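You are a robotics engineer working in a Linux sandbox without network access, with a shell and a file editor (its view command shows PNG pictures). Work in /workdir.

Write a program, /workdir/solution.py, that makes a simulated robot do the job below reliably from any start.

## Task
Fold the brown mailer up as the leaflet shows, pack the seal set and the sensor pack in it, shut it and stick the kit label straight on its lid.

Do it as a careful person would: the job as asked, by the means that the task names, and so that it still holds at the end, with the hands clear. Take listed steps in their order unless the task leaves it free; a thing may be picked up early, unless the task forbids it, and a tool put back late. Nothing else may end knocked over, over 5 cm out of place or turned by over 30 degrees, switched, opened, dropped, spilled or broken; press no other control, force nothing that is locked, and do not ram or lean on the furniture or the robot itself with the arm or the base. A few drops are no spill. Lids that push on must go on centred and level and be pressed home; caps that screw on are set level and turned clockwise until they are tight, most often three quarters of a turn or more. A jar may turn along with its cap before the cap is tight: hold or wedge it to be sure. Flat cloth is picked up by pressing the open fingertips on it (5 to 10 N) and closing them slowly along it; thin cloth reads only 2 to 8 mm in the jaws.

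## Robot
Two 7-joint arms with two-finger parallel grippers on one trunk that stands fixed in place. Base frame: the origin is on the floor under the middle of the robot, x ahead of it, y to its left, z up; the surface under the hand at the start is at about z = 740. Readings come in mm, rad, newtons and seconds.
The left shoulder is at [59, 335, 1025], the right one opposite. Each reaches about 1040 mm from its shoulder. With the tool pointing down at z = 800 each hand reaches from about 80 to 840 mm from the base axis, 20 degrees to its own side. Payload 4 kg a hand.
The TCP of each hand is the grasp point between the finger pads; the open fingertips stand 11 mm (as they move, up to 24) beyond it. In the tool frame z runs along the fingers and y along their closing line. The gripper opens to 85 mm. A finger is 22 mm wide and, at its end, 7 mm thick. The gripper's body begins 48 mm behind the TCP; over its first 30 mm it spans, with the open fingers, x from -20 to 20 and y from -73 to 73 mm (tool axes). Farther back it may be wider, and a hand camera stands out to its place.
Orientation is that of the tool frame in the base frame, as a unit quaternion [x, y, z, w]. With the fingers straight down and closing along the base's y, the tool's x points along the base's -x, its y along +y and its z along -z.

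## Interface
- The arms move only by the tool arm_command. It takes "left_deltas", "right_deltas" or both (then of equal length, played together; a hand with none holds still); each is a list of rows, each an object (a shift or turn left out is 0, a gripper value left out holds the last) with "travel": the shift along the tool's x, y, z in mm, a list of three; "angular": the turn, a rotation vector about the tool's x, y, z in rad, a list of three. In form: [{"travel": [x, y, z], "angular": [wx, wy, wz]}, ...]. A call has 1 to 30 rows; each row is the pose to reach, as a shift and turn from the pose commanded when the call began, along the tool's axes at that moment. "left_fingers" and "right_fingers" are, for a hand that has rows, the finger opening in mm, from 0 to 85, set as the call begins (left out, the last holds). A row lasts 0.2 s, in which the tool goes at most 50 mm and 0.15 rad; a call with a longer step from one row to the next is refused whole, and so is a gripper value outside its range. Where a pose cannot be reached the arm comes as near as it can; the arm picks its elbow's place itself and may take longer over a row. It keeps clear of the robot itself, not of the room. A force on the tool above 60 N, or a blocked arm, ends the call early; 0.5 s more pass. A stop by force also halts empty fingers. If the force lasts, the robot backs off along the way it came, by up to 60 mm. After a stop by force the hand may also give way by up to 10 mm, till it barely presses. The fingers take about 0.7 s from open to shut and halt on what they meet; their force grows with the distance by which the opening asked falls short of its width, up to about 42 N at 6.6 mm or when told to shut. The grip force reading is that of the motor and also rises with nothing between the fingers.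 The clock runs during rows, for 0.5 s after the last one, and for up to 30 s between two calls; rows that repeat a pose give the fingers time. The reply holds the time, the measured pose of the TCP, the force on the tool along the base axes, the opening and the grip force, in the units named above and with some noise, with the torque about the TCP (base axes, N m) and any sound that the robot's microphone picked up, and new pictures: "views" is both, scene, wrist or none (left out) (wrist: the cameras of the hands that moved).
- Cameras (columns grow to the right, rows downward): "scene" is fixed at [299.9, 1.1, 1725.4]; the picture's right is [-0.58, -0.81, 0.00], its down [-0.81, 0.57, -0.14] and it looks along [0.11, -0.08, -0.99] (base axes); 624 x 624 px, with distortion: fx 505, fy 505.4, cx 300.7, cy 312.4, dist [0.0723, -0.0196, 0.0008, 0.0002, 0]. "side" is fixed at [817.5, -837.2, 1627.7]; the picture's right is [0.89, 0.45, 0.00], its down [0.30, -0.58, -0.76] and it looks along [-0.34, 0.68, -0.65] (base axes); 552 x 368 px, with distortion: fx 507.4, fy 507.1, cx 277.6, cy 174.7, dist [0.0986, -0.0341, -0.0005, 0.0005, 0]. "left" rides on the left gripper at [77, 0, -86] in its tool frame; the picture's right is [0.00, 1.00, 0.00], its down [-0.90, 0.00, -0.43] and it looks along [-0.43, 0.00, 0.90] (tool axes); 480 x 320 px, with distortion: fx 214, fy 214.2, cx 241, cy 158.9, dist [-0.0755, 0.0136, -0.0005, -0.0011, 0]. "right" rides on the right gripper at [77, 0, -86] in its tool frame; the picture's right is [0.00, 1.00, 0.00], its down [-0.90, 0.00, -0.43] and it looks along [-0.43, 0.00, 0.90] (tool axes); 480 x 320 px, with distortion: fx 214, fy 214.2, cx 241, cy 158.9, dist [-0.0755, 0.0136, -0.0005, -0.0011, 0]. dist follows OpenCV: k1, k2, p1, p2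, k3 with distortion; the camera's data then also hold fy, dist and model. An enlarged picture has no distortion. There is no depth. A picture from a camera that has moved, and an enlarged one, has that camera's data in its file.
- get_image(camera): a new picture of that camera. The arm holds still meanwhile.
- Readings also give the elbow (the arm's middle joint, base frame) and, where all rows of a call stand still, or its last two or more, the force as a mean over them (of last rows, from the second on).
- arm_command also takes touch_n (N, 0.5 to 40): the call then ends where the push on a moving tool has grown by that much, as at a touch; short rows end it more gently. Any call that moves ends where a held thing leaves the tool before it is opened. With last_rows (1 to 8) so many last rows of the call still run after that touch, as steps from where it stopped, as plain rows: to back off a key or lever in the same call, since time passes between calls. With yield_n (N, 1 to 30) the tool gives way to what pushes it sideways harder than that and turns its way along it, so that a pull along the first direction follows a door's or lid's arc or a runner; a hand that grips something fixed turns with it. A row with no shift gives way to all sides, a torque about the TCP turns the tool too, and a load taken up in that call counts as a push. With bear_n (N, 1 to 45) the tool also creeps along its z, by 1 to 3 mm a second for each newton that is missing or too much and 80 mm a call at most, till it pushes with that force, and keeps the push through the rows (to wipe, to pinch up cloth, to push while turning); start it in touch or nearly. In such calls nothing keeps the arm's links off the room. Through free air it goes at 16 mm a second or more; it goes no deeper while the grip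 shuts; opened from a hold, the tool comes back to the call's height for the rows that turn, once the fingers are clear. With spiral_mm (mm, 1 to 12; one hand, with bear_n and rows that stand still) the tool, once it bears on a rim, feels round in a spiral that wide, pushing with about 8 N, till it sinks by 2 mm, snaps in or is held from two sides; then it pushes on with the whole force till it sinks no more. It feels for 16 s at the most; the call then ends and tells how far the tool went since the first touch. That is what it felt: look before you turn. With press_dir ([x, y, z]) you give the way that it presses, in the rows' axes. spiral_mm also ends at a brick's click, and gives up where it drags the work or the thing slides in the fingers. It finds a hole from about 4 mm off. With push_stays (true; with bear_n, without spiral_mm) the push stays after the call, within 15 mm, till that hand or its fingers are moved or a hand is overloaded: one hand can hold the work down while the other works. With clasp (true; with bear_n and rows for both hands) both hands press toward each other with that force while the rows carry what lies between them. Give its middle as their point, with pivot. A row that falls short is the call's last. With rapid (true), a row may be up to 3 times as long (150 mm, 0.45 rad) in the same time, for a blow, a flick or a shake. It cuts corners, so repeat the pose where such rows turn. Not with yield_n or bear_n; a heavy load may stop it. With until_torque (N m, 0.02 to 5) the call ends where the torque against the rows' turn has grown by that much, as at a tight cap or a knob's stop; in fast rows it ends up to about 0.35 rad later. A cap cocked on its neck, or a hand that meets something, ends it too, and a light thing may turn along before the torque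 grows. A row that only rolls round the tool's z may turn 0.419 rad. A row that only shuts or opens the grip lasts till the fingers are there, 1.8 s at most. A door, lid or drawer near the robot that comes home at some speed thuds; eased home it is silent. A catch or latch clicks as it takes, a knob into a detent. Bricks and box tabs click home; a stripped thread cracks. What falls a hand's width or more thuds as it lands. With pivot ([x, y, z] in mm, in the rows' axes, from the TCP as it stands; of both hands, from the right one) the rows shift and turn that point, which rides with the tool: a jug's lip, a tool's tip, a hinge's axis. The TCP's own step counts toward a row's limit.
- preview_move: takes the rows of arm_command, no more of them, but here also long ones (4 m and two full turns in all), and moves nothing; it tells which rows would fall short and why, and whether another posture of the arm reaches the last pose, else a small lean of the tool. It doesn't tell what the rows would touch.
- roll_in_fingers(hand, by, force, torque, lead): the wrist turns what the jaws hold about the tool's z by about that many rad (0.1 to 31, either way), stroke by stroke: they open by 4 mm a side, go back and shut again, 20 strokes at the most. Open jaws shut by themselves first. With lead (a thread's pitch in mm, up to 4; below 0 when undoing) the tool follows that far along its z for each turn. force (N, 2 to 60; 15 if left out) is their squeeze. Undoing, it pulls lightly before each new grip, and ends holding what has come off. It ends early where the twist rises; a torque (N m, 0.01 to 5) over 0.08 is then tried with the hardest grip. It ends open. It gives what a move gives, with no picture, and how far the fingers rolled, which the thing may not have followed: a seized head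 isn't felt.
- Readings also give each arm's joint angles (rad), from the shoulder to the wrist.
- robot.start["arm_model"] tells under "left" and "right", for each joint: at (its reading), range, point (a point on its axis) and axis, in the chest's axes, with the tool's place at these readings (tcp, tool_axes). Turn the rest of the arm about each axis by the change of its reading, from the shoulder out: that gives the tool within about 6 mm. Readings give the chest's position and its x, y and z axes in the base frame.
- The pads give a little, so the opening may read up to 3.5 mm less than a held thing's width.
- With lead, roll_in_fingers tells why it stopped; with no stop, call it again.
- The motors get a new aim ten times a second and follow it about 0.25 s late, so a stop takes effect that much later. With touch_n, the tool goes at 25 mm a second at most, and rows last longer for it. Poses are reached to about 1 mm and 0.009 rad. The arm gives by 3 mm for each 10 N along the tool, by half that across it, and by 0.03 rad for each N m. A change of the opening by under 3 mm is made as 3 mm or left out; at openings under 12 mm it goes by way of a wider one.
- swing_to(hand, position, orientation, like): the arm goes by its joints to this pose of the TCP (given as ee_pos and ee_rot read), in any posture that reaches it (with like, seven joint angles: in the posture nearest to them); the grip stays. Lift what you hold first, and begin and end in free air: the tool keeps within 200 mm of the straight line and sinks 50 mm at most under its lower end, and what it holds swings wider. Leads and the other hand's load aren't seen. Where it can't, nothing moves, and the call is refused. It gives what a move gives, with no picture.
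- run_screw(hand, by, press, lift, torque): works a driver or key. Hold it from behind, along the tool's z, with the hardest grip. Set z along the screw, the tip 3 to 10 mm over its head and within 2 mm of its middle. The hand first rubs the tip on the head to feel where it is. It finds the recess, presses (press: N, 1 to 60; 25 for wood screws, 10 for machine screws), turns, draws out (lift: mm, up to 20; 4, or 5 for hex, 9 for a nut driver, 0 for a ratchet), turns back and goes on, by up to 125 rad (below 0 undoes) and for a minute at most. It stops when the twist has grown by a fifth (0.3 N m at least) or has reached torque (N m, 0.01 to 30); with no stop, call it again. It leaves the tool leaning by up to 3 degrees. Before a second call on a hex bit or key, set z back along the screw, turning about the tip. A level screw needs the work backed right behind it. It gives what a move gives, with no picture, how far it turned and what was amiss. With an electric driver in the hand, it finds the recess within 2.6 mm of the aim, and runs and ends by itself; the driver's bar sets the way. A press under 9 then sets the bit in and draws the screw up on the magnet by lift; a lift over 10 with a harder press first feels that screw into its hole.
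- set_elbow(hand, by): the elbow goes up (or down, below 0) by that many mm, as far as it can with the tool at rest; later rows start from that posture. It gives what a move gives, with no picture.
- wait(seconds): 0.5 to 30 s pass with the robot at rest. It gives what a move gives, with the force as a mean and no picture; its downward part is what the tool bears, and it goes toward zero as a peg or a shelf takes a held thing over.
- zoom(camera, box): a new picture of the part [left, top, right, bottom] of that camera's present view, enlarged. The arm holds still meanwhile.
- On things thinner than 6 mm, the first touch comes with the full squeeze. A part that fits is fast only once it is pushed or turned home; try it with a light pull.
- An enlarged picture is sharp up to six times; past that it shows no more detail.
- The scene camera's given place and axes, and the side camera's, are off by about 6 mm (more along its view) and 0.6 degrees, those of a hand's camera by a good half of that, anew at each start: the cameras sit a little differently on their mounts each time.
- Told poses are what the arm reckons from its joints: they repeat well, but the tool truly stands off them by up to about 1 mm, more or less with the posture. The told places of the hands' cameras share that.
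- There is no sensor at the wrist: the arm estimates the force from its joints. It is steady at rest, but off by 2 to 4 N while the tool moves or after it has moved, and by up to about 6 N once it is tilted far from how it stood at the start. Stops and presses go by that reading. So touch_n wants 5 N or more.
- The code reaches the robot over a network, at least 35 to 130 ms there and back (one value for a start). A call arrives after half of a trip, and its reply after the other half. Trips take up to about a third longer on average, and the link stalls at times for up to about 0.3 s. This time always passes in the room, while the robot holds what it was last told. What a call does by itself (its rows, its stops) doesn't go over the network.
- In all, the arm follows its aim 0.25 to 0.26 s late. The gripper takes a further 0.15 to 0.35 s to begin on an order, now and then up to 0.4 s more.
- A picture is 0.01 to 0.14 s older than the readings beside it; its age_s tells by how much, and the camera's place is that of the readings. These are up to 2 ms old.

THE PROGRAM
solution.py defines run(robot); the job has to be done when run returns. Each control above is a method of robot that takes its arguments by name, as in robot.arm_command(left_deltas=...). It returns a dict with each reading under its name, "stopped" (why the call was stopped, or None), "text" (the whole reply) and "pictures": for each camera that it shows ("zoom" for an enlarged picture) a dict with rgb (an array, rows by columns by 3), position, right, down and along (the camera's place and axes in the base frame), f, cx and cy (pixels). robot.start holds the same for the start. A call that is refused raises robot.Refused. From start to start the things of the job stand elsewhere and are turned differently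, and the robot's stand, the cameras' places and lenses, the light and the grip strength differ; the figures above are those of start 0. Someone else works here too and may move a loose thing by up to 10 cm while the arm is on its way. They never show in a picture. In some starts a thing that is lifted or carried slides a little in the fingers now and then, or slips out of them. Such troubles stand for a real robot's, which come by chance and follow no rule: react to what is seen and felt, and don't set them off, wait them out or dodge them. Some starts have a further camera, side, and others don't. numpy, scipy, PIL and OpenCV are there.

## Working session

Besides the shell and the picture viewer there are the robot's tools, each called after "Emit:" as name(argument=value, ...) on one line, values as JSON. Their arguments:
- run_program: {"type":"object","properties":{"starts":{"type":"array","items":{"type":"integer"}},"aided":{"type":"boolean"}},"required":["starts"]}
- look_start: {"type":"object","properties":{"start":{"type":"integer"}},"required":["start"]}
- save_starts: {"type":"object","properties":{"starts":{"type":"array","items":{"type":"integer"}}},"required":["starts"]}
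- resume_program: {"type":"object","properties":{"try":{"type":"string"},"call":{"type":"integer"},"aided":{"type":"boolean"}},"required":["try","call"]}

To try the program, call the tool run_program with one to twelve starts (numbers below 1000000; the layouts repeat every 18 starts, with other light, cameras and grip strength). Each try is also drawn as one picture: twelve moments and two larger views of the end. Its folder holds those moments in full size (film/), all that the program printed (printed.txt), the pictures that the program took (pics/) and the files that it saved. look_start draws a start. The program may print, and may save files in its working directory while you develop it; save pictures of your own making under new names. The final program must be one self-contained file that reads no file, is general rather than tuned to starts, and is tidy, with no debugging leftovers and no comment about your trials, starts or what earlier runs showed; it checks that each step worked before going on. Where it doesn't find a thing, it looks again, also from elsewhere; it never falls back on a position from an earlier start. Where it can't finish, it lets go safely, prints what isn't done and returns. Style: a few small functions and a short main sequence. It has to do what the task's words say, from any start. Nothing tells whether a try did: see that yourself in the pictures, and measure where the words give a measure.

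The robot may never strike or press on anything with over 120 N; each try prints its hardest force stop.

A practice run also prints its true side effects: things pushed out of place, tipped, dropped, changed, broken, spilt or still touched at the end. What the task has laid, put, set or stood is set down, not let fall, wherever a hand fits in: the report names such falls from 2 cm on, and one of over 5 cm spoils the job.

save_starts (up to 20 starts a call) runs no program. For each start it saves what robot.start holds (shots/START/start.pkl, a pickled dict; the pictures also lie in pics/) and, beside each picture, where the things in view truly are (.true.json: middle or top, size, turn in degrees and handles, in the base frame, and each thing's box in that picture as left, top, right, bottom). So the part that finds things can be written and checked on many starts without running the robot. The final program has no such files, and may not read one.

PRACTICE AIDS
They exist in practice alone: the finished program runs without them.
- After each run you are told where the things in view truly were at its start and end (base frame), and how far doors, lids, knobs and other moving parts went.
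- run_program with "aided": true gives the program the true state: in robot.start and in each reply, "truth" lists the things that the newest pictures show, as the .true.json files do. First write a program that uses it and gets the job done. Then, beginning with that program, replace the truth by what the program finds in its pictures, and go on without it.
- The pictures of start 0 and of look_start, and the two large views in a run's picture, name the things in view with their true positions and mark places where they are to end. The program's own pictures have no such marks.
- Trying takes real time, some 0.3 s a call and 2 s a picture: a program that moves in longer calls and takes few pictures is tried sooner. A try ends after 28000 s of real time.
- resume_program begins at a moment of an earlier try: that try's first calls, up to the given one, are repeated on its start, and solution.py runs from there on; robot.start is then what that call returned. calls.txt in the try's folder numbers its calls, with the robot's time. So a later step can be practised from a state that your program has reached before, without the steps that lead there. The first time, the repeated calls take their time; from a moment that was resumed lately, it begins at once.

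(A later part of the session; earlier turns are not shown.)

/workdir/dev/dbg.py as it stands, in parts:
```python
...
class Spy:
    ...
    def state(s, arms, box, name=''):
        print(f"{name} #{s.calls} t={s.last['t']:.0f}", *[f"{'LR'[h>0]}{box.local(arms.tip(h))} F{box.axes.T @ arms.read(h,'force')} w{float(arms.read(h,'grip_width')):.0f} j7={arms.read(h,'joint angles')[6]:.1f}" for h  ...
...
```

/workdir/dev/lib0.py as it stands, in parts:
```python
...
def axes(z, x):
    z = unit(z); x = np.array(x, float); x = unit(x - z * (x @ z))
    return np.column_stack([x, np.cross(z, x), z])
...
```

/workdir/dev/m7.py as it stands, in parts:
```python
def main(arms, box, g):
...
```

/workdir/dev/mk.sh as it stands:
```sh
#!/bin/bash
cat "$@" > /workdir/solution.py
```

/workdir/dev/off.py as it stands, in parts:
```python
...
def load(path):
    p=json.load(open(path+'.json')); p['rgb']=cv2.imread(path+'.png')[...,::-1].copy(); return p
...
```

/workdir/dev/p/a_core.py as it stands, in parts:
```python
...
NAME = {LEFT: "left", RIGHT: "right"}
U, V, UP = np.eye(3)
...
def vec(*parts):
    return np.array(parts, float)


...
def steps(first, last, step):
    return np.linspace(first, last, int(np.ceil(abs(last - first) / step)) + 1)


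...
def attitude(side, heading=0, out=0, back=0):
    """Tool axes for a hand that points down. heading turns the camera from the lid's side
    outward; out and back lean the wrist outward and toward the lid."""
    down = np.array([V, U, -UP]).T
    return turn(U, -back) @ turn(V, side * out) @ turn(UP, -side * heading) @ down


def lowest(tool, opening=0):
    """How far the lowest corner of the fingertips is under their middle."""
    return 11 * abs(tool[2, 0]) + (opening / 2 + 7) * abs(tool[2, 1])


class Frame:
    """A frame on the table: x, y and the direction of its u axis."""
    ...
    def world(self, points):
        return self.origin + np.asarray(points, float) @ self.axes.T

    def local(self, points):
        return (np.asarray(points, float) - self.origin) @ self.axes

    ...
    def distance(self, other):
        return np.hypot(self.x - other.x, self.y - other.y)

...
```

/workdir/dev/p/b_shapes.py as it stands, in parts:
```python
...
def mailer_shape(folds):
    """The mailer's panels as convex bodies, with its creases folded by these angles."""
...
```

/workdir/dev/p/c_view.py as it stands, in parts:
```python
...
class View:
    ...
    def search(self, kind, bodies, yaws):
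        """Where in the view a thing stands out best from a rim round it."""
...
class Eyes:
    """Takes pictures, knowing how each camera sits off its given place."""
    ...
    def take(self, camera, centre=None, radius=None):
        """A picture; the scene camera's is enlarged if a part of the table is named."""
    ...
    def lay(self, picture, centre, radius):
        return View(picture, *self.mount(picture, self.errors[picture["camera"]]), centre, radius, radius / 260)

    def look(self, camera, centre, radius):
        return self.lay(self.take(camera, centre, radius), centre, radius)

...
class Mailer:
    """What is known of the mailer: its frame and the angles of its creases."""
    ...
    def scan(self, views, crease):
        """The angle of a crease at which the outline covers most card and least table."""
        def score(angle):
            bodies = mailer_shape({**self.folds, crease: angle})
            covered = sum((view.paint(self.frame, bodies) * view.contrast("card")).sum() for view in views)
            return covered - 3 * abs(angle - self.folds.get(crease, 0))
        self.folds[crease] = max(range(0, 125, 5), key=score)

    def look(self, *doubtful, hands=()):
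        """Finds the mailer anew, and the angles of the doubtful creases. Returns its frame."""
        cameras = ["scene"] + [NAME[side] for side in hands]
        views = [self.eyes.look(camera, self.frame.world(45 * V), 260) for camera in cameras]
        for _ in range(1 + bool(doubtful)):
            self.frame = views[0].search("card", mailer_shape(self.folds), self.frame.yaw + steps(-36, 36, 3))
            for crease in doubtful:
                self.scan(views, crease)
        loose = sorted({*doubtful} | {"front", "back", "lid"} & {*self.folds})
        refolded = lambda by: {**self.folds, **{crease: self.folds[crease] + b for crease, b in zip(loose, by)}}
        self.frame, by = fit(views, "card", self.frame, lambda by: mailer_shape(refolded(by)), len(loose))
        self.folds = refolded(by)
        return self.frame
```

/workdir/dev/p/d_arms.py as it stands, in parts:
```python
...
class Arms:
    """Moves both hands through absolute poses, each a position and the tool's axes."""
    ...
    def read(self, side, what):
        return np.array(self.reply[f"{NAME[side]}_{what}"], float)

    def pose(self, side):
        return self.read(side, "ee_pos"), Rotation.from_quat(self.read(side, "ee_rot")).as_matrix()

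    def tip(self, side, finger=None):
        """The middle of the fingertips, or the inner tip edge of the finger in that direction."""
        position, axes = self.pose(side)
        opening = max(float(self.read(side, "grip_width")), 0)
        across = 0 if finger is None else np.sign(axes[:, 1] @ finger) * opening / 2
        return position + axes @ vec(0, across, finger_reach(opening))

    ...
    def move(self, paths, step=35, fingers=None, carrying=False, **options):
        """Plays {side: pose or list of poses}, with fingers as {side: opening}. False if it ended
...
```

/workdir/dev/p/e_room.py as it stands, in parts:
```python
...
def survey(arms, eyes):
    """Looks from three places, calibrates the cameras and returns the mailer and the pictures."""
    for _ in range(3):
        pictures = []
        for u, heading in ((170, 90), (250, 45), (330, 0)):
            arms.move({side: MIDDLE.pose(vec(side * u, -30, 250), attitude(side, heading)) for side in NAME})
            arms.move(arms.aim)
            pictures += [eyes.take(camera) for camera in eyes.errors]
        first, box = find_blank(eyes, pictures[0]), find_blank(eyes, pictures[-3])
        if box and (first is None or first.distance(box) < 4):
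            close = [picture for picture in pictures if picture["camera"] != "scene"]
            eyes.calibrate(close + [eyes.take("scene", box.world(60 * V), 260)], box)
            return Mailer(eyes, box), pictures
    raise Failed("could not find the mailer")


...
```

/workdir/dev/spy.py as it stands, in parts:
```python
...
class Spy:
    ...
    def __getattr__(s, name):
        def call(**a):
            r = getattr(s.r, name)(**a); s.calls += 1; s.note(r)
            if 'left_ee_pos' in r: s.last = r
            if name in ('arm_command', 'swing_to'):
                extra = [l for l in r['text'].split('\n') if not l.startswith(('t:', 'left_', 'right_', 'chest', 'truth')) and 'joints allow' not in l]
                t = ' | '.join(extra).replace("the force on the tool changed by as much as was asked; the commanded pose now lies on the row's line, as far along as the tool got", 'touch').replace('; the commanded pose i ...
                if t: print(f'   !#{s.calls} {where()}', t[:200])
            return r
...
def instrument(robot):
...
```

Emit:
run_program(starts=[3,6,17], aided=true)

```text
start 3: the program ran to its end; ended at 146 s after 83 calls; force stops 3, the hardest at 60 N; side effects: none; picture: runs/039_start3/film.png
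truly, at the start (base frame, mm): brown mailer middle [340.0, -116.0, 741.0], turned -103.0 degrees; seal set middle [569.0, 50.0, 748.0], turned -91.0 degrees; brown mailer inside top [344.0, -117.0, 743.0], turned -103.0 degrees; sensor pack middle [483.0, 130.0, 748.0], turned -122.0 degrees; kit label middle [465.0, -415.0, 815.0], turned -127.0 degrees; brown mailer left inner wall middle [380.0, 59.0, 741.0], turned to -0.0 degrees (shut 90.0, open 0.0); brown mailer left wall top middle [373.0, 29.0, 741.0], turned to -0.0 degrees (shut 90.0, open 0.0); brown mailer left back ear middle [440.0, -29.0, 741.0], turned to 0.0 degrees (shut 90.0, open 0.0); brown mailer left outer wall middle [366.0, -2.0, 741.0], turned to -0.0 degrees (shut 90.0, open 0.0); brown mailer left lid wing middle [517.0, -56.0, 741.0], turned to 0.0 degrees (shut 90.0, open 0.0); label dispenser middle [533.0, -466.0, 797.0], turned -127.0 degrees; brown mailer left front ear middle [287.0, 6.0, 741.0], turned to -0.0 degrees (shut 90.0, open 0.0); brown mailer right lid wing middle [473.0, -247.0, 741.0], turned to 0.0 degrees (shut 90.0, open 0.0); brown mailer right back ear middle [393.0, -239.0, 741.0], turned to 0.0 degrees (shut 90.0, open 0.0); brown mailer back wall middle [418.0, -134.0, 741.0], turned to -0.0 degrees (shut 90.0, open 0.0); brown mailer right inner wall middle [300.0, -292.0, 741.0], turned to -0.0 degrees (shut 90.0, open 0.0)
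truly, at the end (base frame, mm): brown mailer middle [405.0, 3.0, 742.0], turned -91.0 degrees; seal set middle [536.0, 303.0, 748.0], turned -180.0 degrees; brown mailer inside top [409.0, 2.0, 743.0], turned -91.0 degrees; sensor pack middle [535.0, 394.0, 748.0], turned -180.0 degrees; kit label middle [465.0, -415.0, 815.0], turned -127.0 degrees; brown mailer left inner wall middle [410.0, 182.0, 742.0], turned to 0.0 degrees (shut 90.0, open 0.0); brown mailer right inner wall middle [400.0, -177.0, 742.0], turned to -0.1 degrees (shut 90.0, open 0.0); brown mailer left wall top middle [409.0, 151.0, 742.0], turned to 0.6 degrees (shut 90.0, open 0.0); brown mailer right wall top middle [401.0, -146.0, 742.0], turned to -0.1 degrees (shut 90.0, open 0.0); brown mailer left outer wall middle [408.0, 120.0, 742.0], turned to 0.1 degrees (shut 90.0, open 0.0); brown mailer right outer wall middle [402.0, -114.0, 742.0], turned to 0.1 degrees (shut 90.0, open 0.0); brown mailer right back ear middle [481.0, -107.0, 742.0], turned to 1.1 degrees (shut 90.0, open 0.0); brown mailer left back ear middle [486.0, 108.0, 742.0], turned to 0.4 degrees (shut 90.0, open 0.0); label dispenser middle [533.0, -466.0, 797.0], turned -127.0 degrees; brown mailer left front ear middle [329.0, 112.0, 742.0], turned to 0.0 degrees (shut 90.0, open 0.0); brown mailer right front ear middle [324.0, -103.0, 742.0], turned to 0.0 degrees (shut 90.0, open 0.0)
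truly, parts that move: brown mailer left inner wall turns from 90 (shut) to 0 (open) degrees: -0 at the start, -0.1 to -0 on the way, 0 at the end; brown mailer left wall top turns from 90 (shut) to 0 (open) degrees: -0 at the start, -0.2 to 0.6 on the way, 0.6 at the end; brown mailer left back ear turns from 90 (shut) to 0 (open) degrees: 0 at the start, 0 to 1.4 on the way, 0.4 at the end; brown mailer left outer wall turns from 90 (shut) to 0 (open) degrees: -0 at the start, -0 to 0.5 on the way, 0.1 at the end; brown mailer left lid wing turns from 90 (shut) to 0 (open) degrees: 0 at the start, 0 to 0.5 on the way, 0.5 at the end; brown mailer left front ear turns from 90 (shut) to 0 (open) degrees: -0 at the start, -0 to -0 on the way, 0 at the end; brown mailer right lid wing turns from 90 (shut) to 0 (open) degrees: 0 at the start, 0 to 0.4 on the way, 0.4 at the end; brown mailer right back ear turns from 90 (shut) to 0 (open) degrees: 0 at the start, 0 to 1.2 on the way, 1.1 at the end
0.2] | 
 #45 t80 drag:579 (339,-117,257) err[ 0.4 -1.2 -0.1] | 
   !#46 drag:580 stops so far: 1, the hardest at 60 N | stopped in row 10 (right hand): the force on the tool passed its limit at 60 N (the readings are from after the stop)
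   !#47 drag:582 stops so far: 1, the hardest at 60 N
   !#48 park:468 stops so far: 1, the hardest at 60 N
 #49 t87 drag:564 (359,-51,245) err[-50.6  -2.  -13.1] | 
   !#50 drag:578 stops so far: 1, the hardest at 60 N
 #51 t90 drag:579 (349,-101,258) err[ 0.4 -0.8 -0.1] | 
   !#52 drag:582 stops so far: 1, the hardest at 60 N
   !#53 park:468 stops so far: 1, the hardest at 60 N
 #54 t94 drag:564 (349,-101,258) err[ 0.4 -0.6 -0.1] | 
   !#55 drag:578 stops so far: 1, the hardest at 60 N
 #56 t97 drag:579 (349,-101,258) err[ 0.5 -0.7 -0.1] | 
   !#57 drag:580 stops so far: 2, the hardest at 60 N | stopped in row 11 (right hand): the force on the tool passed its limit at 60 N (the readings are from after the stop)
   !#58 drag:582 stops so far: 2, the hardest at 60 N
   !#59 park:468 stops so far: 2, the hardest at 60 N
 #60 t104 drag:564 (368,-50,250) err[-31.5  -1.2  -8.5] | 
   !#61 drag:578 stops so far: 2, the hardest at 60 N
 #62 t107 drag:579 (362,-82,259) err[ 0.6 -1.  -0. ] | 
   !#63 drag:582 stops so far: 2, the hardest at 60 N
   !#64 park:468 stops so far: 2, the hardest at 60 N
 #65 t111 drag:564 (362,-82,259) err[ 0.6 -0.5 -0. ] | 
   !#66 drag:578 stops so far: 2, the hardest at 60 N
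 #67 t114 drag:579 (362,-82,259) err[ 0.7 -0.9 -0.1] | 
   !#68 drag:580 stops so far: 3, the hardest at 60 N | stopped in row 10 (left hand): the force on the tool passed its limit at 60 N (the readings are from after the stop)
   !#69 drag:582 stops so far: 3, the hardest at 60 N
   !#70 park:468 stops so far: 3, the hardest at 60 N
 #71 t121 drag:564 (368,-70,260) err[ 0.  -1.2 -0.3] | 
   !#72 drag:578 stops so far: 3, the hardest at 60 N
 #73 t124 drag:579 (368,-70,260) err[ 0.5 -1.  -0.2] | 
   !#74 drag:580 stops so far: 3, the hardest at 60 N
   !#75 drag:582 stops so far: 3, the hardest at 60 N
   !#76 park:468 stops so far: 3, the hardest at 60 N
 #77 t134 drag:564 (406,3,267) err[ 0.9 -0.8 -0.1] | 
   !#78 drag:578 stops so far: 3, the hardest at 60 N
 #79 t137 drag:579 (406,3,267) err[ 0.9 -0.9 -0.1] | 
   !#80 drag:580 stops so far: 3, the hardest at 60 N
   !#81 drag:582 stops so far: 3, the hardest at 60 N
   !#82 park:468 stops so far: 3, the hardest at 60 N
 #83 t146 drag:564 (404,1,268) err[ 1.2 -1.  -0.3] |

start 6: the program ran to its end; ended at 190 s after 101 calls; force stops 1, the hardest at 60 N; side effects: none; picture: runs/039_start6/film.png
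truly, at the start (base frame, mm): brown mailer middle [549.0, 11.0, 741.0], turned 105.0 degrees; seal set middle [328.0, 288.0, 748.0], turned -137.0 degrees; brown mailer inside top [545.0, 10.0, 743.0], turned 105.0 degrees; sensor pack middle [527.0, 354.0, 748.0], turned 108.0 degrees; kit label middle [507.0, -370.0, 815.0], turned -59.0 degrees; brown mailer left back ear middle [500.0, -112.0, 741.0], turned to 0.0 degrees (shut 90.0, open 0.0); brown mailer left outer wall middle [578.0, -102.0, 741.0], turned to -0.0 degrees (shut 90.0, open 0.0); brown mailer left wall top middle [586.0, -133.0, 741.0], turned to -0.0 degrees (shut 90.0, open 0.0); brown mailer left inner wall middle [594.0, -163.0, 741.0], turned to -0.0 degrees (shut 90.0, open 0.0); brown mailer left lid wing middle [420.0, -123.0, 741.0], turned to 0.0 degrees (shut 90.0, open 0.0); brown mailer back wall middle [472.0, -9.0, 741.0], turned to -0.0 degrees (shut 90.0, open 0.0); brown mailer left front ear middle [652.0, -73.0, 741.0], turned to -0.0 degrees (shut 90.0, open 0.0); brown mailer right inner wall middle [504.0, 186.0, 741.0], turned to -0.0 degrees (shut 90.0, open 0.0); brown mailer lid middle [396.0, -28.0, 741.0], turned to -0.0 degrees (shut 90.0, open 0.0); label dispenser middle [580.0, -326.0, 797.0], turned -59.0 degrees; brown mailer front wall middle [626.0, 31.0, 741.0], turned to 0.0 degrees (shut 90.0, open 0.0)
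truly, at the end (base frame, mm): brown mailer middle [409.0, 3.0, 742.0], turned -90.0 degrees; seal set middle [620.0, 328.0, 748.0], turned -180.0 degrees; brown mailer inside top [413.0, 3.0, 743.0], turned -90.0 degrees; sensor pack middle [523.0, 323.0, 748.0], turned 0.0 degrees; kit label middle [507.0, -370.0, 815.0], turned -59.0 degrees; label dispenser middle [580.0, -326.0, 797.0], turned -59.0 degrees; brown mailer left inner wall middle [409.0, 183.0, 742.0], turned to -0.1 degrees (shut 90.0, open 0.0); brown mailer right inner wall middle [410.0, -177.0, 742.0], turned to -0.0 degrees (shut 90.0, open 0.0); brown mailer left wall top middle [409.0, 152.0, 742.0], turned to -0.1 degrees (shut 90.0, open 0.0); brown mailer right wall top middle [409.0, -146.0, 742.0], turned to -0.1 degrees (shut 90.0, open 0.0); brown mailer left outer wall middle [409.0, 120.0, 742.0], turned to 0.6 degrees (shut 90.0, open 0.0); brown mailer right outer wall middle [409.0, -114.0, 742.0], turned to 0.4 degrees (shut 90.0, open 0.0); brown mailer left back ear middle [488.0, 110.0, 742.0], turned to 1.4 degrees (shut 90.0, open 0.0); brown mailer right back ear middle [488.0, -105.0, 742.0], turned to 1.4 degrees (shut 90.0, open 0.0); brown mailer left front ear middle [331.0, 110.0, 742.0], turned to 0.4 degrees (shut 90.0, open 0.0); brown mailer right front ear middle [331.0, -105.0, 742.0], turned to 0.2 degrees (shut 90.0, open 0.0)
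truly, parts that move: brown mailer left back ear turns from 90 (shut) to 0 (open) degrees: 0 at the start, 0 to 1.4 on the way, 1.4 at the end; brown mailer left outer wall turns from 90 (shut) to 0 (open) degrees: -0 at the start, -0 to 0.6 on the way, 0.6 at the end; brown mailer left wall top turns from 90 (shut) to 0 (open) degrees: -0 at the start, -0.1 to -0 on the way, -0.1 at the end; brown mailer left inner wall turns from 90 (shut) to 0 (open) degrees: -0 at the start, -0.1 to -0 on the way, -0.1 at the end; brown mailer left lid wing turns from 90 (shut) to 0 (open) degrees: 0 at the start, 0 to 1.3 on the way, 1.3 at the end; brown mailer back wall turns from 90 (shut) to 0 (open) degrees: -0 at the start, -0 to 0.1 on the way, 0.1 at the end; brown mailer left front ear turns from 90 (shut) to 0 (open) degrees: -0 at the start, -0 to 0.4 on the way, 0.4 at the end; brown mailer right inner wall turns from 90 (shut) to 0 (open) degrees: -0 at the start, -0 to -0 on the way, -0 at the end
68,-58) err[0.5 2.1 0.5]
places turn(388,0,-90) front(410,0,-90) back(392,0,-90) sides(415,0,-90) lid(435,0,-90)
 #26 look_around:518 seal (330,286,-48) err[ 1.6 -1.8 -1.2]
 #28 pick:598 seal (329,287,-47) err[ 1.2 -1.3 -0.4]
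 #37 look_around:518 sens (527,352,-162) err[ 0.4 -2.3  0.1]
 #39 pick:598 sens (527,355,-162) err[0.1 0.8 0.1]
{'scene': array([ 0.1, -5.4,  8.5,  0.1,  0.2,  0. ]), 'left': array([ 3.6, -3.9,  4.6,  0. , -0. , -0.3]), 'right': array([-1.3, -1. ,  5.5,  0.2,  0. , -0.3])}
 #46 t80 drag:564 (549,11,105) err[-0.5  0.4  0.1] | 
 #48 t83 drag:579 (549,11,105) err[-0.5  0.4  0.1] | 
 #52 t94 drag:564 (507,45,133) err[-0.6  0.7  0.2] | 
 #54 t97 drag:579 (507,45,133) err[-0.4  0.7  0.3] | 
 #58 t106 drag:564 (491,60,155) err[-0.3  1.1  0.1] | 
 #60 t109 drag:579 (491,60,155) err[-0.4  1.2  0. ] | 
 #64 t118 drag:564 (476,65,174) err[-0.   1.  -0.2] | 
 #66 t121 drag:579 (475,65,174) err[ 0.   1.1 -0.2] | 
 #70 t131 drag:564 (461,64,191) err[0.1 1.1 0.1] | 
 #72 t134 drag:579 (461,64,190) err[-0.   1.3 -0. ] | 
 #76 t143 drag:564 (440,55,212) err[0.4 1.1 0.1] | 
 #78 t146 drag:579 (440,56,212) err[ 0.2  0.9 -0. ] | 
   !#79 drag:580 stops so far: 1, the hardest at 60 N | stopped in row 21 (right hand): the force on the tool passed its limit at 60 N (the readings are from after the stop)
   !#80 drag:582 stops so far: 1, the hardest at 60 N
   !#81 park:468 stops so far: 1, the hardest at 60 N
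 #82 t155 drag:564 (412,32,241) err[1.  0.8 0.3] | 
   !#83 drag:578 stops so far: 1, the hardest at 60 N
 #84 t158 drag:579 (412,32,241) err[1.  0.5 0.4] | 
   !#85 drag:580 stops so far: 1, the hardest at 60 N
   !#86 drag:582 stops so far: 1, the hardest at 60 N
   !#87 park:468 stops so far: 1, the hardest at 60 N
 #88 t166 drag:564 (394,11,263) err[ 0.6  0.6 -0. ] | 
   !#89 drag:578 stops so far: 1, the hardest at 60 N
 #90 t169 drag:579 (394,11,263) err[ 0.7  0.3 -0. ] | 
   !#91 drag:580 stops so far: 1, the hardest at 60 N
   !#92 drag:582 stops so far: 1, the hardest at 60 N
   !#93 park:468 stops so far: 1, the hardest at 60 N
 #94 t178 drag:564 (389,3,268) err[0.6 0.9 0.1] | 
 #95 t178 drag:564 (389,3,268) err[0.8 1.1 0.1] | 
   !#96 drag:578 stops so far: 1, the hardest at 60 N
 #97 t181 drag:579 (389,3,268) err[0.8 0.5 0.1] | 
   !#98 drag:580 stops so far: 1, the hardest at 60 N
   !#99 drag:582 stops so far: 1, the hardest at 60 N
   !#100 park:468 stops so far: 1, the hardest at 60 N
 #101 t189 drag:564 (410,2,270) err[0.8 1.  0.1] |

start 17: the program ran to its end; ended at 103 s after 55 calls; force stops 0; side effects: none; picture: runs/039_start17/film.png
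truly, at the start (base frame, mm): brown mailer middle [333.0, 135.0, 741.0], turned -114.0 degrees; seal set middle [328.0, 447.0, 748.0], turned 61.0 degrees; brown mailer inside top [337.0, 134.0, 743.0], turned -114.0 degrees; sensor pack middle [561.0, 332.0, 748.0], turned -119.0 degrees; kit label middle [390.0, -220.0, 815.0], turned -72.0 degrees; brown mailer right back ear middle [362.0, 6.0, 741.0], turned to 0.0 degrees (shut 90.0, open 0.0); brown mailer right lid wing middle [440.0, -18.0, 741.0], turned to 0.0 degrees (shut 90.0, open 0.0); brown mailer right outer wall middle [286.0, 28.0, 741.0], turned to -0.0 degrees (shut 90.0, open 0.0); brown mailer right wall top middle [274.0, -1.0, 741.0], turned to -0.0 degrees (shut 90.0, open 0.0); brown mailer back wall middle [407.0, 103.0, 741.0], turned to -0.0 degrees (shut 90.0, open 0.0); brown mailer right inner wall middle [261.0, -29.0, 741.0], turned to -0.0 degrees (shut 90.0, open 0.0); brown mailer lid middle [478.0, 72.0, 741.0], turned to -0.0 degrees (shut 90.0, open 0.0); brown mailer right front ear middle [218.0, 68.0, 741.0], turned to -0.0 degrees (shut 90.0, open 0.0); label dispenser middle [471.0, -194.0, 797.0], turned -72.0 degrees; brown mailer tuck flap middle [547.0, 42.0, 741.0], turned to -0.0 degrees (shut 90.0, open 0.0); brown mailer front wall middle [260.0, 167.0, 741.0], turned to 0.0 degrees (shut 90.0, open 0.0)
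truly, at the end (base frame, mm): brown mailer middle [349.0, 151.0, 742.0], turned -92.0 degrees; seal set middle [539.0, 464.0, 748.0], turned -1.0 degrees; brown mailer inside top [353.0, 151.0, 743.0], turned -92.0 degrees; sensor pack middle [540.0, 554.0, 748.0], turned 180.0 degrees; kit label middle [390.0, -220.0, 815.0], turned -72.0 degrees; label dispenser middle [471.0, -194.0, 797.0], turned -72.0 degrees; brown mailer left back ear middle [431.0, 256.0, 742.0], turned to 1.3 degrees (shut 90.0, open 0.0); brown mailer left inner wall middle [355.0, 331.0, 742.0], turned to -0.1 degrees (shut 90.0, open 0.0); brown mailer left wall top middle [354.0, 300.0, 742.0], turned to -0.2 degrees (shut 90.0, open 0.0); brown mailer left outer wall middle [353.0, 268.0, 742.0], turned to 0.5 degrees (shut 90.0, open 0.0); brown mailer left lid wing middle [511.0, 244.0, 742.0], turned to 0.5 degrees (shut 90.0, open 0.0); brown mailer left front ear middle [274.0, 260.0, 742.0], turned to 0.0 degrees (shut 90.0, open 0.0); brown mailer back wall middle [429.0, 148.0, 741.0], turned to 0.0 degrees (shut 90.0, open 0.0); brown mailer lid middle [508.0, 146.0, 742.0], turned to 0.1 degrees (shut 90.0, open 0.0); brown mailer right inner wall middle [344.0, -29.0, 742.0], turned to -0.0 degrees (shut 90.0, open 0.0); brown mailer right wall top middle [345.0, 2.0, 742.0], turned to -0.0 degrees (shut 90.0, open 0.0)
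truly, parts that move: brown mailer right back ear turns from 90 (shut) to 0 (open) degrees: 0 at the start, 0 to 1.4 on the way, 1.4 at the end; brown mailer right lid wing turns from 90 (shut) to 0 (open) degrees: 0 at the start, 0 to 0.5 on the way, 0.5 at the end; brown mailer right outer wall turns from 90 (shut) to 0 (open) degrees: -0 at the start, -0 to 0.4 on the way, 0.4 at the end; brown mailer right wall top turns from 90 (shut) to 0 (open) degrees: -0 at the start, -0 to -0 on the way, -0 at the end; brown mailer back wall turns from 90 (shut) to 0 (open) degrees: -0 at the start, -0 to -0 on the way, 0 at the end; brown mailer right inner wall turns from 90 (shut) to 0 (open) degrees: -0 at the start, -0 to -0 on the way, -0 at the end; brown mailer lid turns from 90 (shut) to 0 (open) degrees: -0 at the start, -0 to 0.1 on the way, 0.1 at the end; brown mailer right front ear turns from 90 (shut) to 0 (open) degrees: -0 at the start, -0 to -0 on the way, -0 at the end
 #19 make_room:635 seal (330,444,-29) err[ 2.2 -3.   0.2]
 #19 make_room:635 sens (563,334,-27) err[1.7 2.2 1.5]
 #20 t32 make_room:636 (335,134,246) err[0.3 2.5 0.1] | 
 #20 make_room:637 kit  (390,-221,-71) err[ 0.  -0.8  0.9]
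places turn(322,622,-90) front(350,148,-90) back(332,148,-90) sides(458,165,-90) lid(442,98,-90)
 #23 look_around:518 seal (330,445,-29) err[ 1.7 -2.4 -0. ]
 #25 pick:598 seal (330,447,-29) err[ 1.7 -0.5 -0.1]
 #34 look_around:518 sens (563,330,-29) err[ 2.4 -1.7 -0.1]
 #36 pick:598 sens (563,332,-29) err[2.2 0.5 0.1]
{'scene': array([-0.4, -0.1, 11.7,  0.2, -0. ,  0.4]), 'left': array([ 3.4, -0.5,  1.5,  0. ,  0. , -0.3]), 'right': array([ 1.5,  1.3, -5.9,  0. , -0.2,  0.1])}
 #43 t77 drag:564 (335,134,246) err[0.  2.6 0.1] | 
 #45 t81 drag:579 (335,134,246) err[0.3 2.3 0. ] | 
 #49 t90 drag:564 (355,149,265) err[ 1.5  1.9 -0.1] | 
 #51 t94 drag:579 (354,149,265) err[1.3 1.8 0.1] | 
 #55 t103 drag:564 (352,149,268) err[1.5 2.4 0.2] |
```

```bash
cd /workdir; sed -n 44,48p runs/039_start3/calls.txt | cut -c1-400; ls runs/039_start3 runs/039_start3/film; head -20 runs/039_start3/printed.txt | cut -c1-200
```

```text
44 80.0 s arm_command
45 80.1 s zoom
46 83.0 s arm_command
47 84.4 s arm_command
48 86.9 s arm_command
runs/039_start3:
calls.txt
film
film.png
pics
printed.txt
solution.py
st20.pkl
st43.pkl
st45.pkl
st49.pkl
st51.pkl
st54.pkl
st56.pkl
st60.pkl
st62.pkl
st65.pkl
st67.pkl
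st71.pkl
st73.pkl
st77.pkl
st79.pkl
st83.pkl
taken.png

runs/039_start3/film:
00_0s.png
01_20s.png
02_28s.png
03_37s.png
04_46s.png
05_60s.png
06_73s.png
07_87s.png
08_97s.png
09_111s.png
10_131s.png
11_146s.png
 #19 make_room:635 seal (568,48,-1) err[-1.1 -1.8 -0.5]
 #19 make_room:635 sens (482,128,-32) err[-0.7 -2.4 -0.4]
 #20 t31 make_room:636 (339,-117,257) err[ 0.1 -0.9 -0.2] | 
 #20 make_room:637 kit  (461,-415,-128) err[-3.7  0.2 -1.3]
places turn(388,0,-90) front(402,0,-90) back(385,0,-90) sides(415,0,-90) lid(435,0,-90)
 #23 look_around:518 seal (568,48,-2) err[-1.1 -2.2 -0.5]
 #25 pick:598 seal (569,50,-1) err[ 0.3 -0.2 -0.2]
 #34 look_around:518 sens (482,128,-32) err[-0.7 -2.4 -0.4]
 #36 pick:598 sens (483,131,-32) err[0.3 0.7 0.4]
{'scene': array([-3.5,  2. , -6.7, -0.2, -0.1,  0.7]), 'left': array([-2. , -1.3,  2.3,  0. , -0.3, -0.3]), 'right': array([-1. ,  2.6,  0.3,  0.3,  0.2, -0. ])}
 #43 t76 drag:564 (339,-116,257) err[ 0.  -1.  -0.2] | 
 #45 t80 drag:579 (339,-117,257) err[ 0.4 -1.2 -0.1] | 
   !#46 drag:580 stops so far: 1, the hardest at 60 N | stopped in row 10 (right hand): the force on the tool passed its limit at 60 N (the readings are from after the stop)
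   !#47 drag:582 stops so far: 1, the hardest at 60 N
   !#48 park:468 stops so far: 1, the hardest at 60 N
 #49 t87 drag:564 (359,-51,245) err[-50.6  -2.  -13.1] | 
   !#50 drag:578 stops so far: 1, the hardest at 60 N
 #51 t90 drag:579 (349,-101,258) err[ 0.4 -0.8 -0.1] | 
   !#52 drag:582 stops so far: 1, the hardest at 60 N
   !#53 park:468 stops so far: 1, the hardest at 60 N
```

View /workdir/runs/039_start3/film.png

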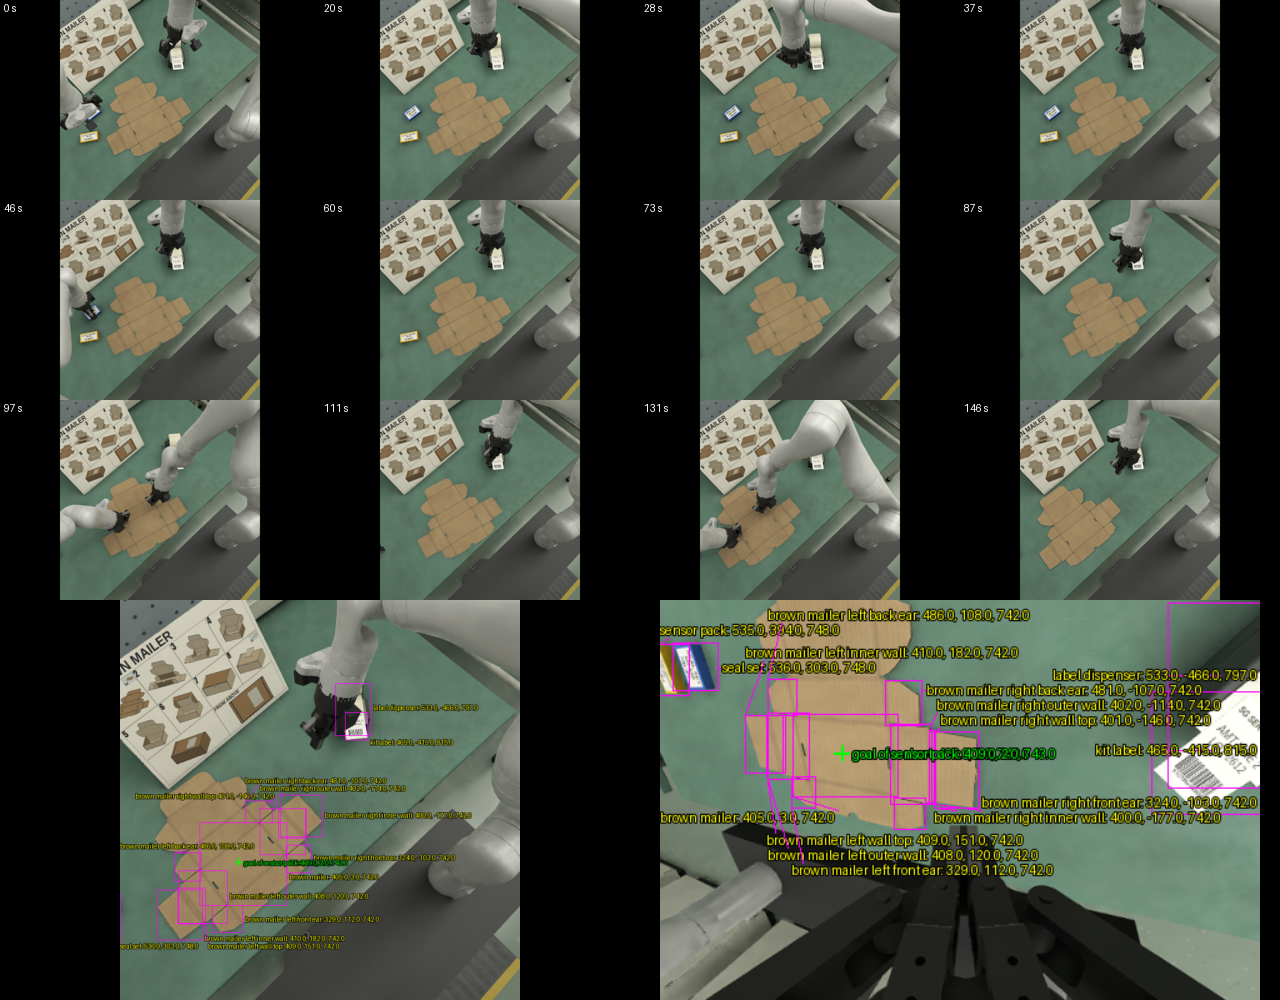

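```bash
cd /workdir; python3 - <<'E'
p='dev/spy.py'; s=open(p).read()
s=s.replace("t = ' | '.join(extra)","t = ' | '.join(l for l in extra if not l.startswith('stops so far'))")
s+='''
LOG = open('log.txt', 'w', buffering=1); say = print
def print(*a, **k): say(*a, **k, file=LOG)
def resume(robot, path):
    robot = instrument(robot); arms, eyes = Arms(robot), Eyes(robot)
    robot.start = dict(robot.start, pictures=dict(scene=robot.r.get_image(camera='scene')['pictures']['scene'])); G.calls += 1
    eyes.errors, f, folds = path
    mailer = Mailer(eyes, Frame(*f)); mailer.folds = folds
    return arms, eyes, mailer
def hands(arms, box, name=''):
    print(f"  {name} #{G.calls}", *[f"{'LR'[h>0]}{box.local(arms.tip(h))} F{box.axes.T @ arms.read(h,'force')} w{float(arms.read(h,'grip_width')):.0f}" for h in NAME])
'''
open(p,'w').write(s)
p='dev/p/c_view.py'; s=open(p).read()
old=s[s.index('        cameras = ["scene"] + [NAME[side] for side in hands]'):s.index('        loose = sorted(')]
s=s.replace(old,'''        for _ in range(3):
            before, centre = self.frame, self.frame.world(45 * V)
            pictures = [self.eyes.take(camera, centre, 260) for camera in ["scene"] + [NAME[side] for side in hands]]
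            wide, views = self.eyes.lay(pictures[0], centre, 390), [self.eyes.lay(one, centre, 260) for one in pictures]
            for _ in range(1 + bool(doubtful)):
                self.frame = wide.search("card", mailer_shape(self.folds), before.yaw + steps(-45, 45, 3))
                for crease in doubtful:
                    self.scan(views, crease)
            if self.frame.distance(before) < 40:
                break
''')
open(p,'w').write(s)
E
cat > dev/st.sh <<'E'
#!/bin/bash
# st.sh RUN CALL main.py : build a resumable solution with the saved state
python3 - "$@" <<'P' > /tmp/state.py
import pickle,sys,glob
e,f,folds=pickle.load(open(glob.glob(f'/workdir/runs/{sys.argv[1]}/st{sys.argv[2]}.pkl')[0],'rb'))
print('STATE = ({'+', '.join(f'{k!r}: vec(*{[round(float(x),5) for x in v]})' for k,v in e.items())+'}, '+repr(tuple(round(float(x),1) for x in f))+', '+repr({k:round(float(v),1) for k,v in folds.items()})+')')
P
cd /workdir/dev; ./mk.sh p/*.py spy.py /tmp/state.py $3
E
chmod +x dev/st.sh; cat > dev/t2.py <<'E'
def run(robot):
    arms, eyes, mailer = resume(robot, STATE)
    sign = 1
    for name, depth, step, spread, opts, lean in (('slow', -5, 4, 72, {}, 20), ('light', -1, 12, 72, {}, 20), ('light slow', -1, 6, 72, {}, 20), ('bear', 2, 8, 72, dict(bear_n=8), 20), ('wide', -2, 6, 88, {}, 20), ('wide', -2, 6, 88, {}, 20), ('upright', -2, 6, 88, {}, 8), ('upright', -2, 12, 88, {}, 8)):
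        box = mailer.look(); pivot = 45 * V; by, shift = 30 * sign, vec(40, 100, 0) * sign; sign = -sign
        def at(share, z):
            frame = Frame(*(box.world(pivot) + share * shift)[:2], -90 + by * (share - 0.5))
            return {side: frame.pose(vec(side * spread, 0, z + lowest(attitude(side, 0, lean))), attitude(side, 0, lean)) for side in NAME}
        follow = lambda *m, **o: arms.move({side: [at(*x)[side] for x in m] for side in NAME}, **o)
        follow((0, 40), (0, 10)); follow((0, depth), step=4); hands(arms, box, name)
        follow((0.5, depth), (1, depth), step=step, **opts); hands(arms, box, name)
        arms.move({side: (arms.aim[side][0] + 40 * UP, arms.aim[side][1]) for side in NAME})
        new = mailer.look(); print('  ==', name, (new.world(pivot) - box.world(pivot))[:2] / shift[:2] * 100, (new.yaw - box.yaw) / by)
E
dev/st.sh 039_start3 45 t2.py
```

```text
(no output)
```

Emit:
resume_program(try="039_start3", call=45)

```text
start 3: the program ran to its end; ended at 143 s after 54 calls; force stops 3, the hardest at 60 N; side effects: none; picture: runs/040_start3/film.png
truly, at the start (base frame, mm): brown mailer middle [340.0, -116.0, 741.0], turned -103.0 degrees; seal set middle [569.0, 50.0, 748.0], turned -91.0 degrees; brown mailer inside top [344.0, -117.0, 743.0], turned -103.0 degrees; sensor pack middle [483.0, 130.0, 748.0], turned -122.0 degrees; kit label middle [465.0, -415.0, 815.0], turned -127.0 degrees; brown mailer left inner wall middle [380.0, 59.0, 741.0], turned to -0.0 degrees (shut 90.0, open 0.0); brown mailer left wall top middle [373.0, 29.0, 741.0], turned to -0.0 degrees (shut 90.0, open 0.0); brown mailer left back ear middle [440.0, -29.0, 741.0], turned to 0.0 degrees (shut 90.0,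 open 0.0); brown mailer left outer wall middle [366.0, -2.0, 741.0], turned to -0.0 degrees (shut 90.0, open 0.0); brown mailer left lid wing middle [517.0, -56.0, 741.0], turned to 0.0 degrees (shut 90.0, open 0.0); label dispenser middle [533.0, -466.0, 797.0], turned -127.0 degrees; brown mailer left front ear middle [287.0, 6.0, 741.0], turned to -0.0 degrees (shut 90.0, open 0.0); brown mailer right lid wing middle [473.0, -247.0, 741.0], turned to 0.0 degrees (shut 90.0, open 0.0); brown mailer right back ear middle [393.0, -239.0, 741.0], turned to 0.0 degrees (shut 90.0, open 0.0); brown mailer back wall middle [418.0, -134.0, 741.0], turned to -0.0 degrees (shut 90.0, open 0.0); brown mailer right inner wall middle [300.0, -292.0, 741.0], turned to -0.0 degrees (shut 90.0, open 0.0)
truly, at the end (base frame, mm): brown mailer middle [393.0, -44.0, 742.0], turned -84.0 degrees; seal set middle [536.0, 303.0, 748.0], turned -180.0 degrees; brown mailer inside top [397.0, -43.0, 743.0], turned -84.0 degrees; sensor pack middle [535.0, 394.0, 748.0], turned -180.0 degrees; kit label middle [465.0, -415.0, 815.0], turned -127.0 degrees; brown mailer right outer wall middle [406.0, -160.0, 742.0], turned to 0.0 degrees (shut 90.0, open 0.0); brown mailer right wall top middle [409.0, -192.0, 742.0], turned to 1.0 degrees (shut 90.0, open 0.0); brown mailer back wall middle [473.0, -35.0, 741.0], turned to 0.0 degrees (shut 90.0, open 0.0); brown mailer right inner wall middle [413.0, -222.0, 742.0], turned to -0.0 degrees (shut 90.0, open 0.0); brown mailer right front ear middle [327.0, -159.0, 742.0], turned to 0.0 degrees (shut 90.0, open 0.0); brown mailer left back ear middle [460.0, 72.0, 742.0], turned to 0.1 degrees (shut 90.0, open 0.0); brown mailer left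 outer wall middle [380.0, 73.0, 742.0], turned to 0.0 degrees (shut 90.0, open 0.0); brown mailer right back ear middle [483.0, -142.0, 742.0], turned to 1.3 degrees (shut 90.0, open 0.0); brown mailer lid middle [551.0, -26.0, 742.0], turned to 0.0 degrees (shut 90.0, open 0.0); brown mailer left wall top middle [377.0, 104.0, 742.0], turned to 0.4 degrees (shut 90.0, open 0.0); brown mailer left lid wing middle [540.0, 71.0, 742.0], turned to 0.3 degrees (shut 90.0, open 0.0)
truly, parts that move: brown mailer left inner wall turns from 90 (shut) to 0 (open) degrees: -0 at the start, -0 to -0 on the way, 0 at the end; brown mailer left wall top turns from 90 (shut) to 0 (open) degrees: -0 at the start, -0.1 to 0.4 on the way, 0.4 at the end; brown mailer left back ear turns from 90 (shut) to 0 (open) degrees: 0 at the start, 0 to 1.4 on the way, 0.1 at the end; brown mailer left outer wall turns from 90 (shut) to 0 (open) degrees: -0 at the start, -0 to 0.6 on the way, 0 at the end; brown mailer left lid wing turns from 90 (shut) to 0 (open) degrees: 0 at the start, 0 to 0.3 on the way, 0.3 at the end; brown mailer left front ear turns from 90 (shut) to 0 (open) degrees: -0 at the start, -0 to -0 on the way, 0 at the end; brown mailer right lid wing turns from 90 (shut) to 0 (open) degrees: 0 at the start, 0 to 0.3 on the way, 0.3 at the end; brown mailer right back ear turns from 90 (shut) to 0 (open) degrees: 0 at the start, 0 to 1.4 on the way, 1.3 at the end
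```

```bash
cd /workdir; grep -v ' run:' $(ls -d runs/* | tail -1)/log.txt | cut -c1-200
```

```text
  slow #4 L[-72.5  48.5   3.3] F[-0.9 -3.3 13.6] w0 R[71.8 42.3  2.8] F[-0.5 -1.3 15.2] w0
  slow #5 L[-80.5  47.6   4. ] F[ 0.9 -0.6  2.4] w0 R[61.9 46.8  3.8] F[-2.4 -2.4  0.6] w0
  == slow [12.6  7.1] 0.07115809141950157
  light #10 L[-65.2  14.2   3.9] F[ 0.8 -1.1  7.3] w0 R[65.  76.9  3.2] F[-1.2 -2.   5.9] w0
  light #11 L[-59.8  14.8   4.3] F[ 1.5 -0.4  1.7] w0 R[69.3 75.8  3.9] F[ 0.6 -0.4 -0.2] w0
  == light [6.6 6. ] 0.05201614800488604
  light slow #16 L[-72.3  48.8   4.1] F[-0.3 -1.5  5.7] w0 R[71.2 40.7  3.3] F[-1.3 -0.3  5.7] w0
  light slow #17 L[-172.4   30.5    3.6] F[0.5 0.4 6.1] w0 R[-40.7  96.    3. ] F[ 5.6 -1.2  7.5] w0
  == light slow [76.2 58.9] 0.5060195504895527
  bear #23 L[-70.4  30.3   4.4] F[1.6 0.  0.6] w0 R[70.7 60.3  3.7] F[-1.   0.   0.8] w0
  bear #24 L[-50.   29.6   4.4] F[ 1.1 -1.   0.1] w0 R[81.  51.3  4.1] F[-2.1  0.8  1.5] w0
  == bear [6.  8.7] 0.07657175422228685
  wide #29 L[-84.9  68.7   3.7] F[-0.3 -2.2  8. ] w0 R[85.1 21.2  3.2] F[-0.2 -1.6  8.2] w0
  wide #30 L[-185.2   64.5    3.1] F[ 1.8 -0.1  7.8] w0 R[-13.1 107.9   3.8] F[ 2.6 -3.1  7.1] w0
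  == wide [77.1 76.9] 0.697145239463553
  wide #36 L[-87.6  55.3   3.6] F[-1.  -1.3 10.3] w0 R[87.3 34.9  3.5] F[-1.  -1.4  5.7] w0
  wide #37 L[ 8.8 24.2  4.1] F[-1.8 -1.3  9.3] w0 R[149.  -79.3   3.1] F[-2.6  4.1  4.8] w1
  == wide [49.6 59.3] 0.6329100617546184
  upright #43 L[-84.1  71.2   2.9] F[-0.9 -0.4  8.2] w0 R[84.1 18.4  2.7] F[ 0.2 -1.6  8.8] w0
  upright #44 L[-183.5   70.5    2.6] F[ 1.  -1.5  9.7] w0 R[-10.7 107.8   2.7] F[ 1.7 -2.9 10. ] w0
  == upright [78.3 71. ] 0.6931195115228282
  upright #50 L[-87.   57.6   2.9] F[-1.4 -1.2 10.3] w0 R[86.7 32.4  2.4] F[-1.2 -1.2  8. ] w0
  upright #51 L[ 7.6 23.6  2.9] F[-1.  -1.1  7.5] w0 R[145.  -82.7   2.4] F[-3.5  3.9  8.8] w0
  == upright [46.6 52.7] 0.5721926824501414
```

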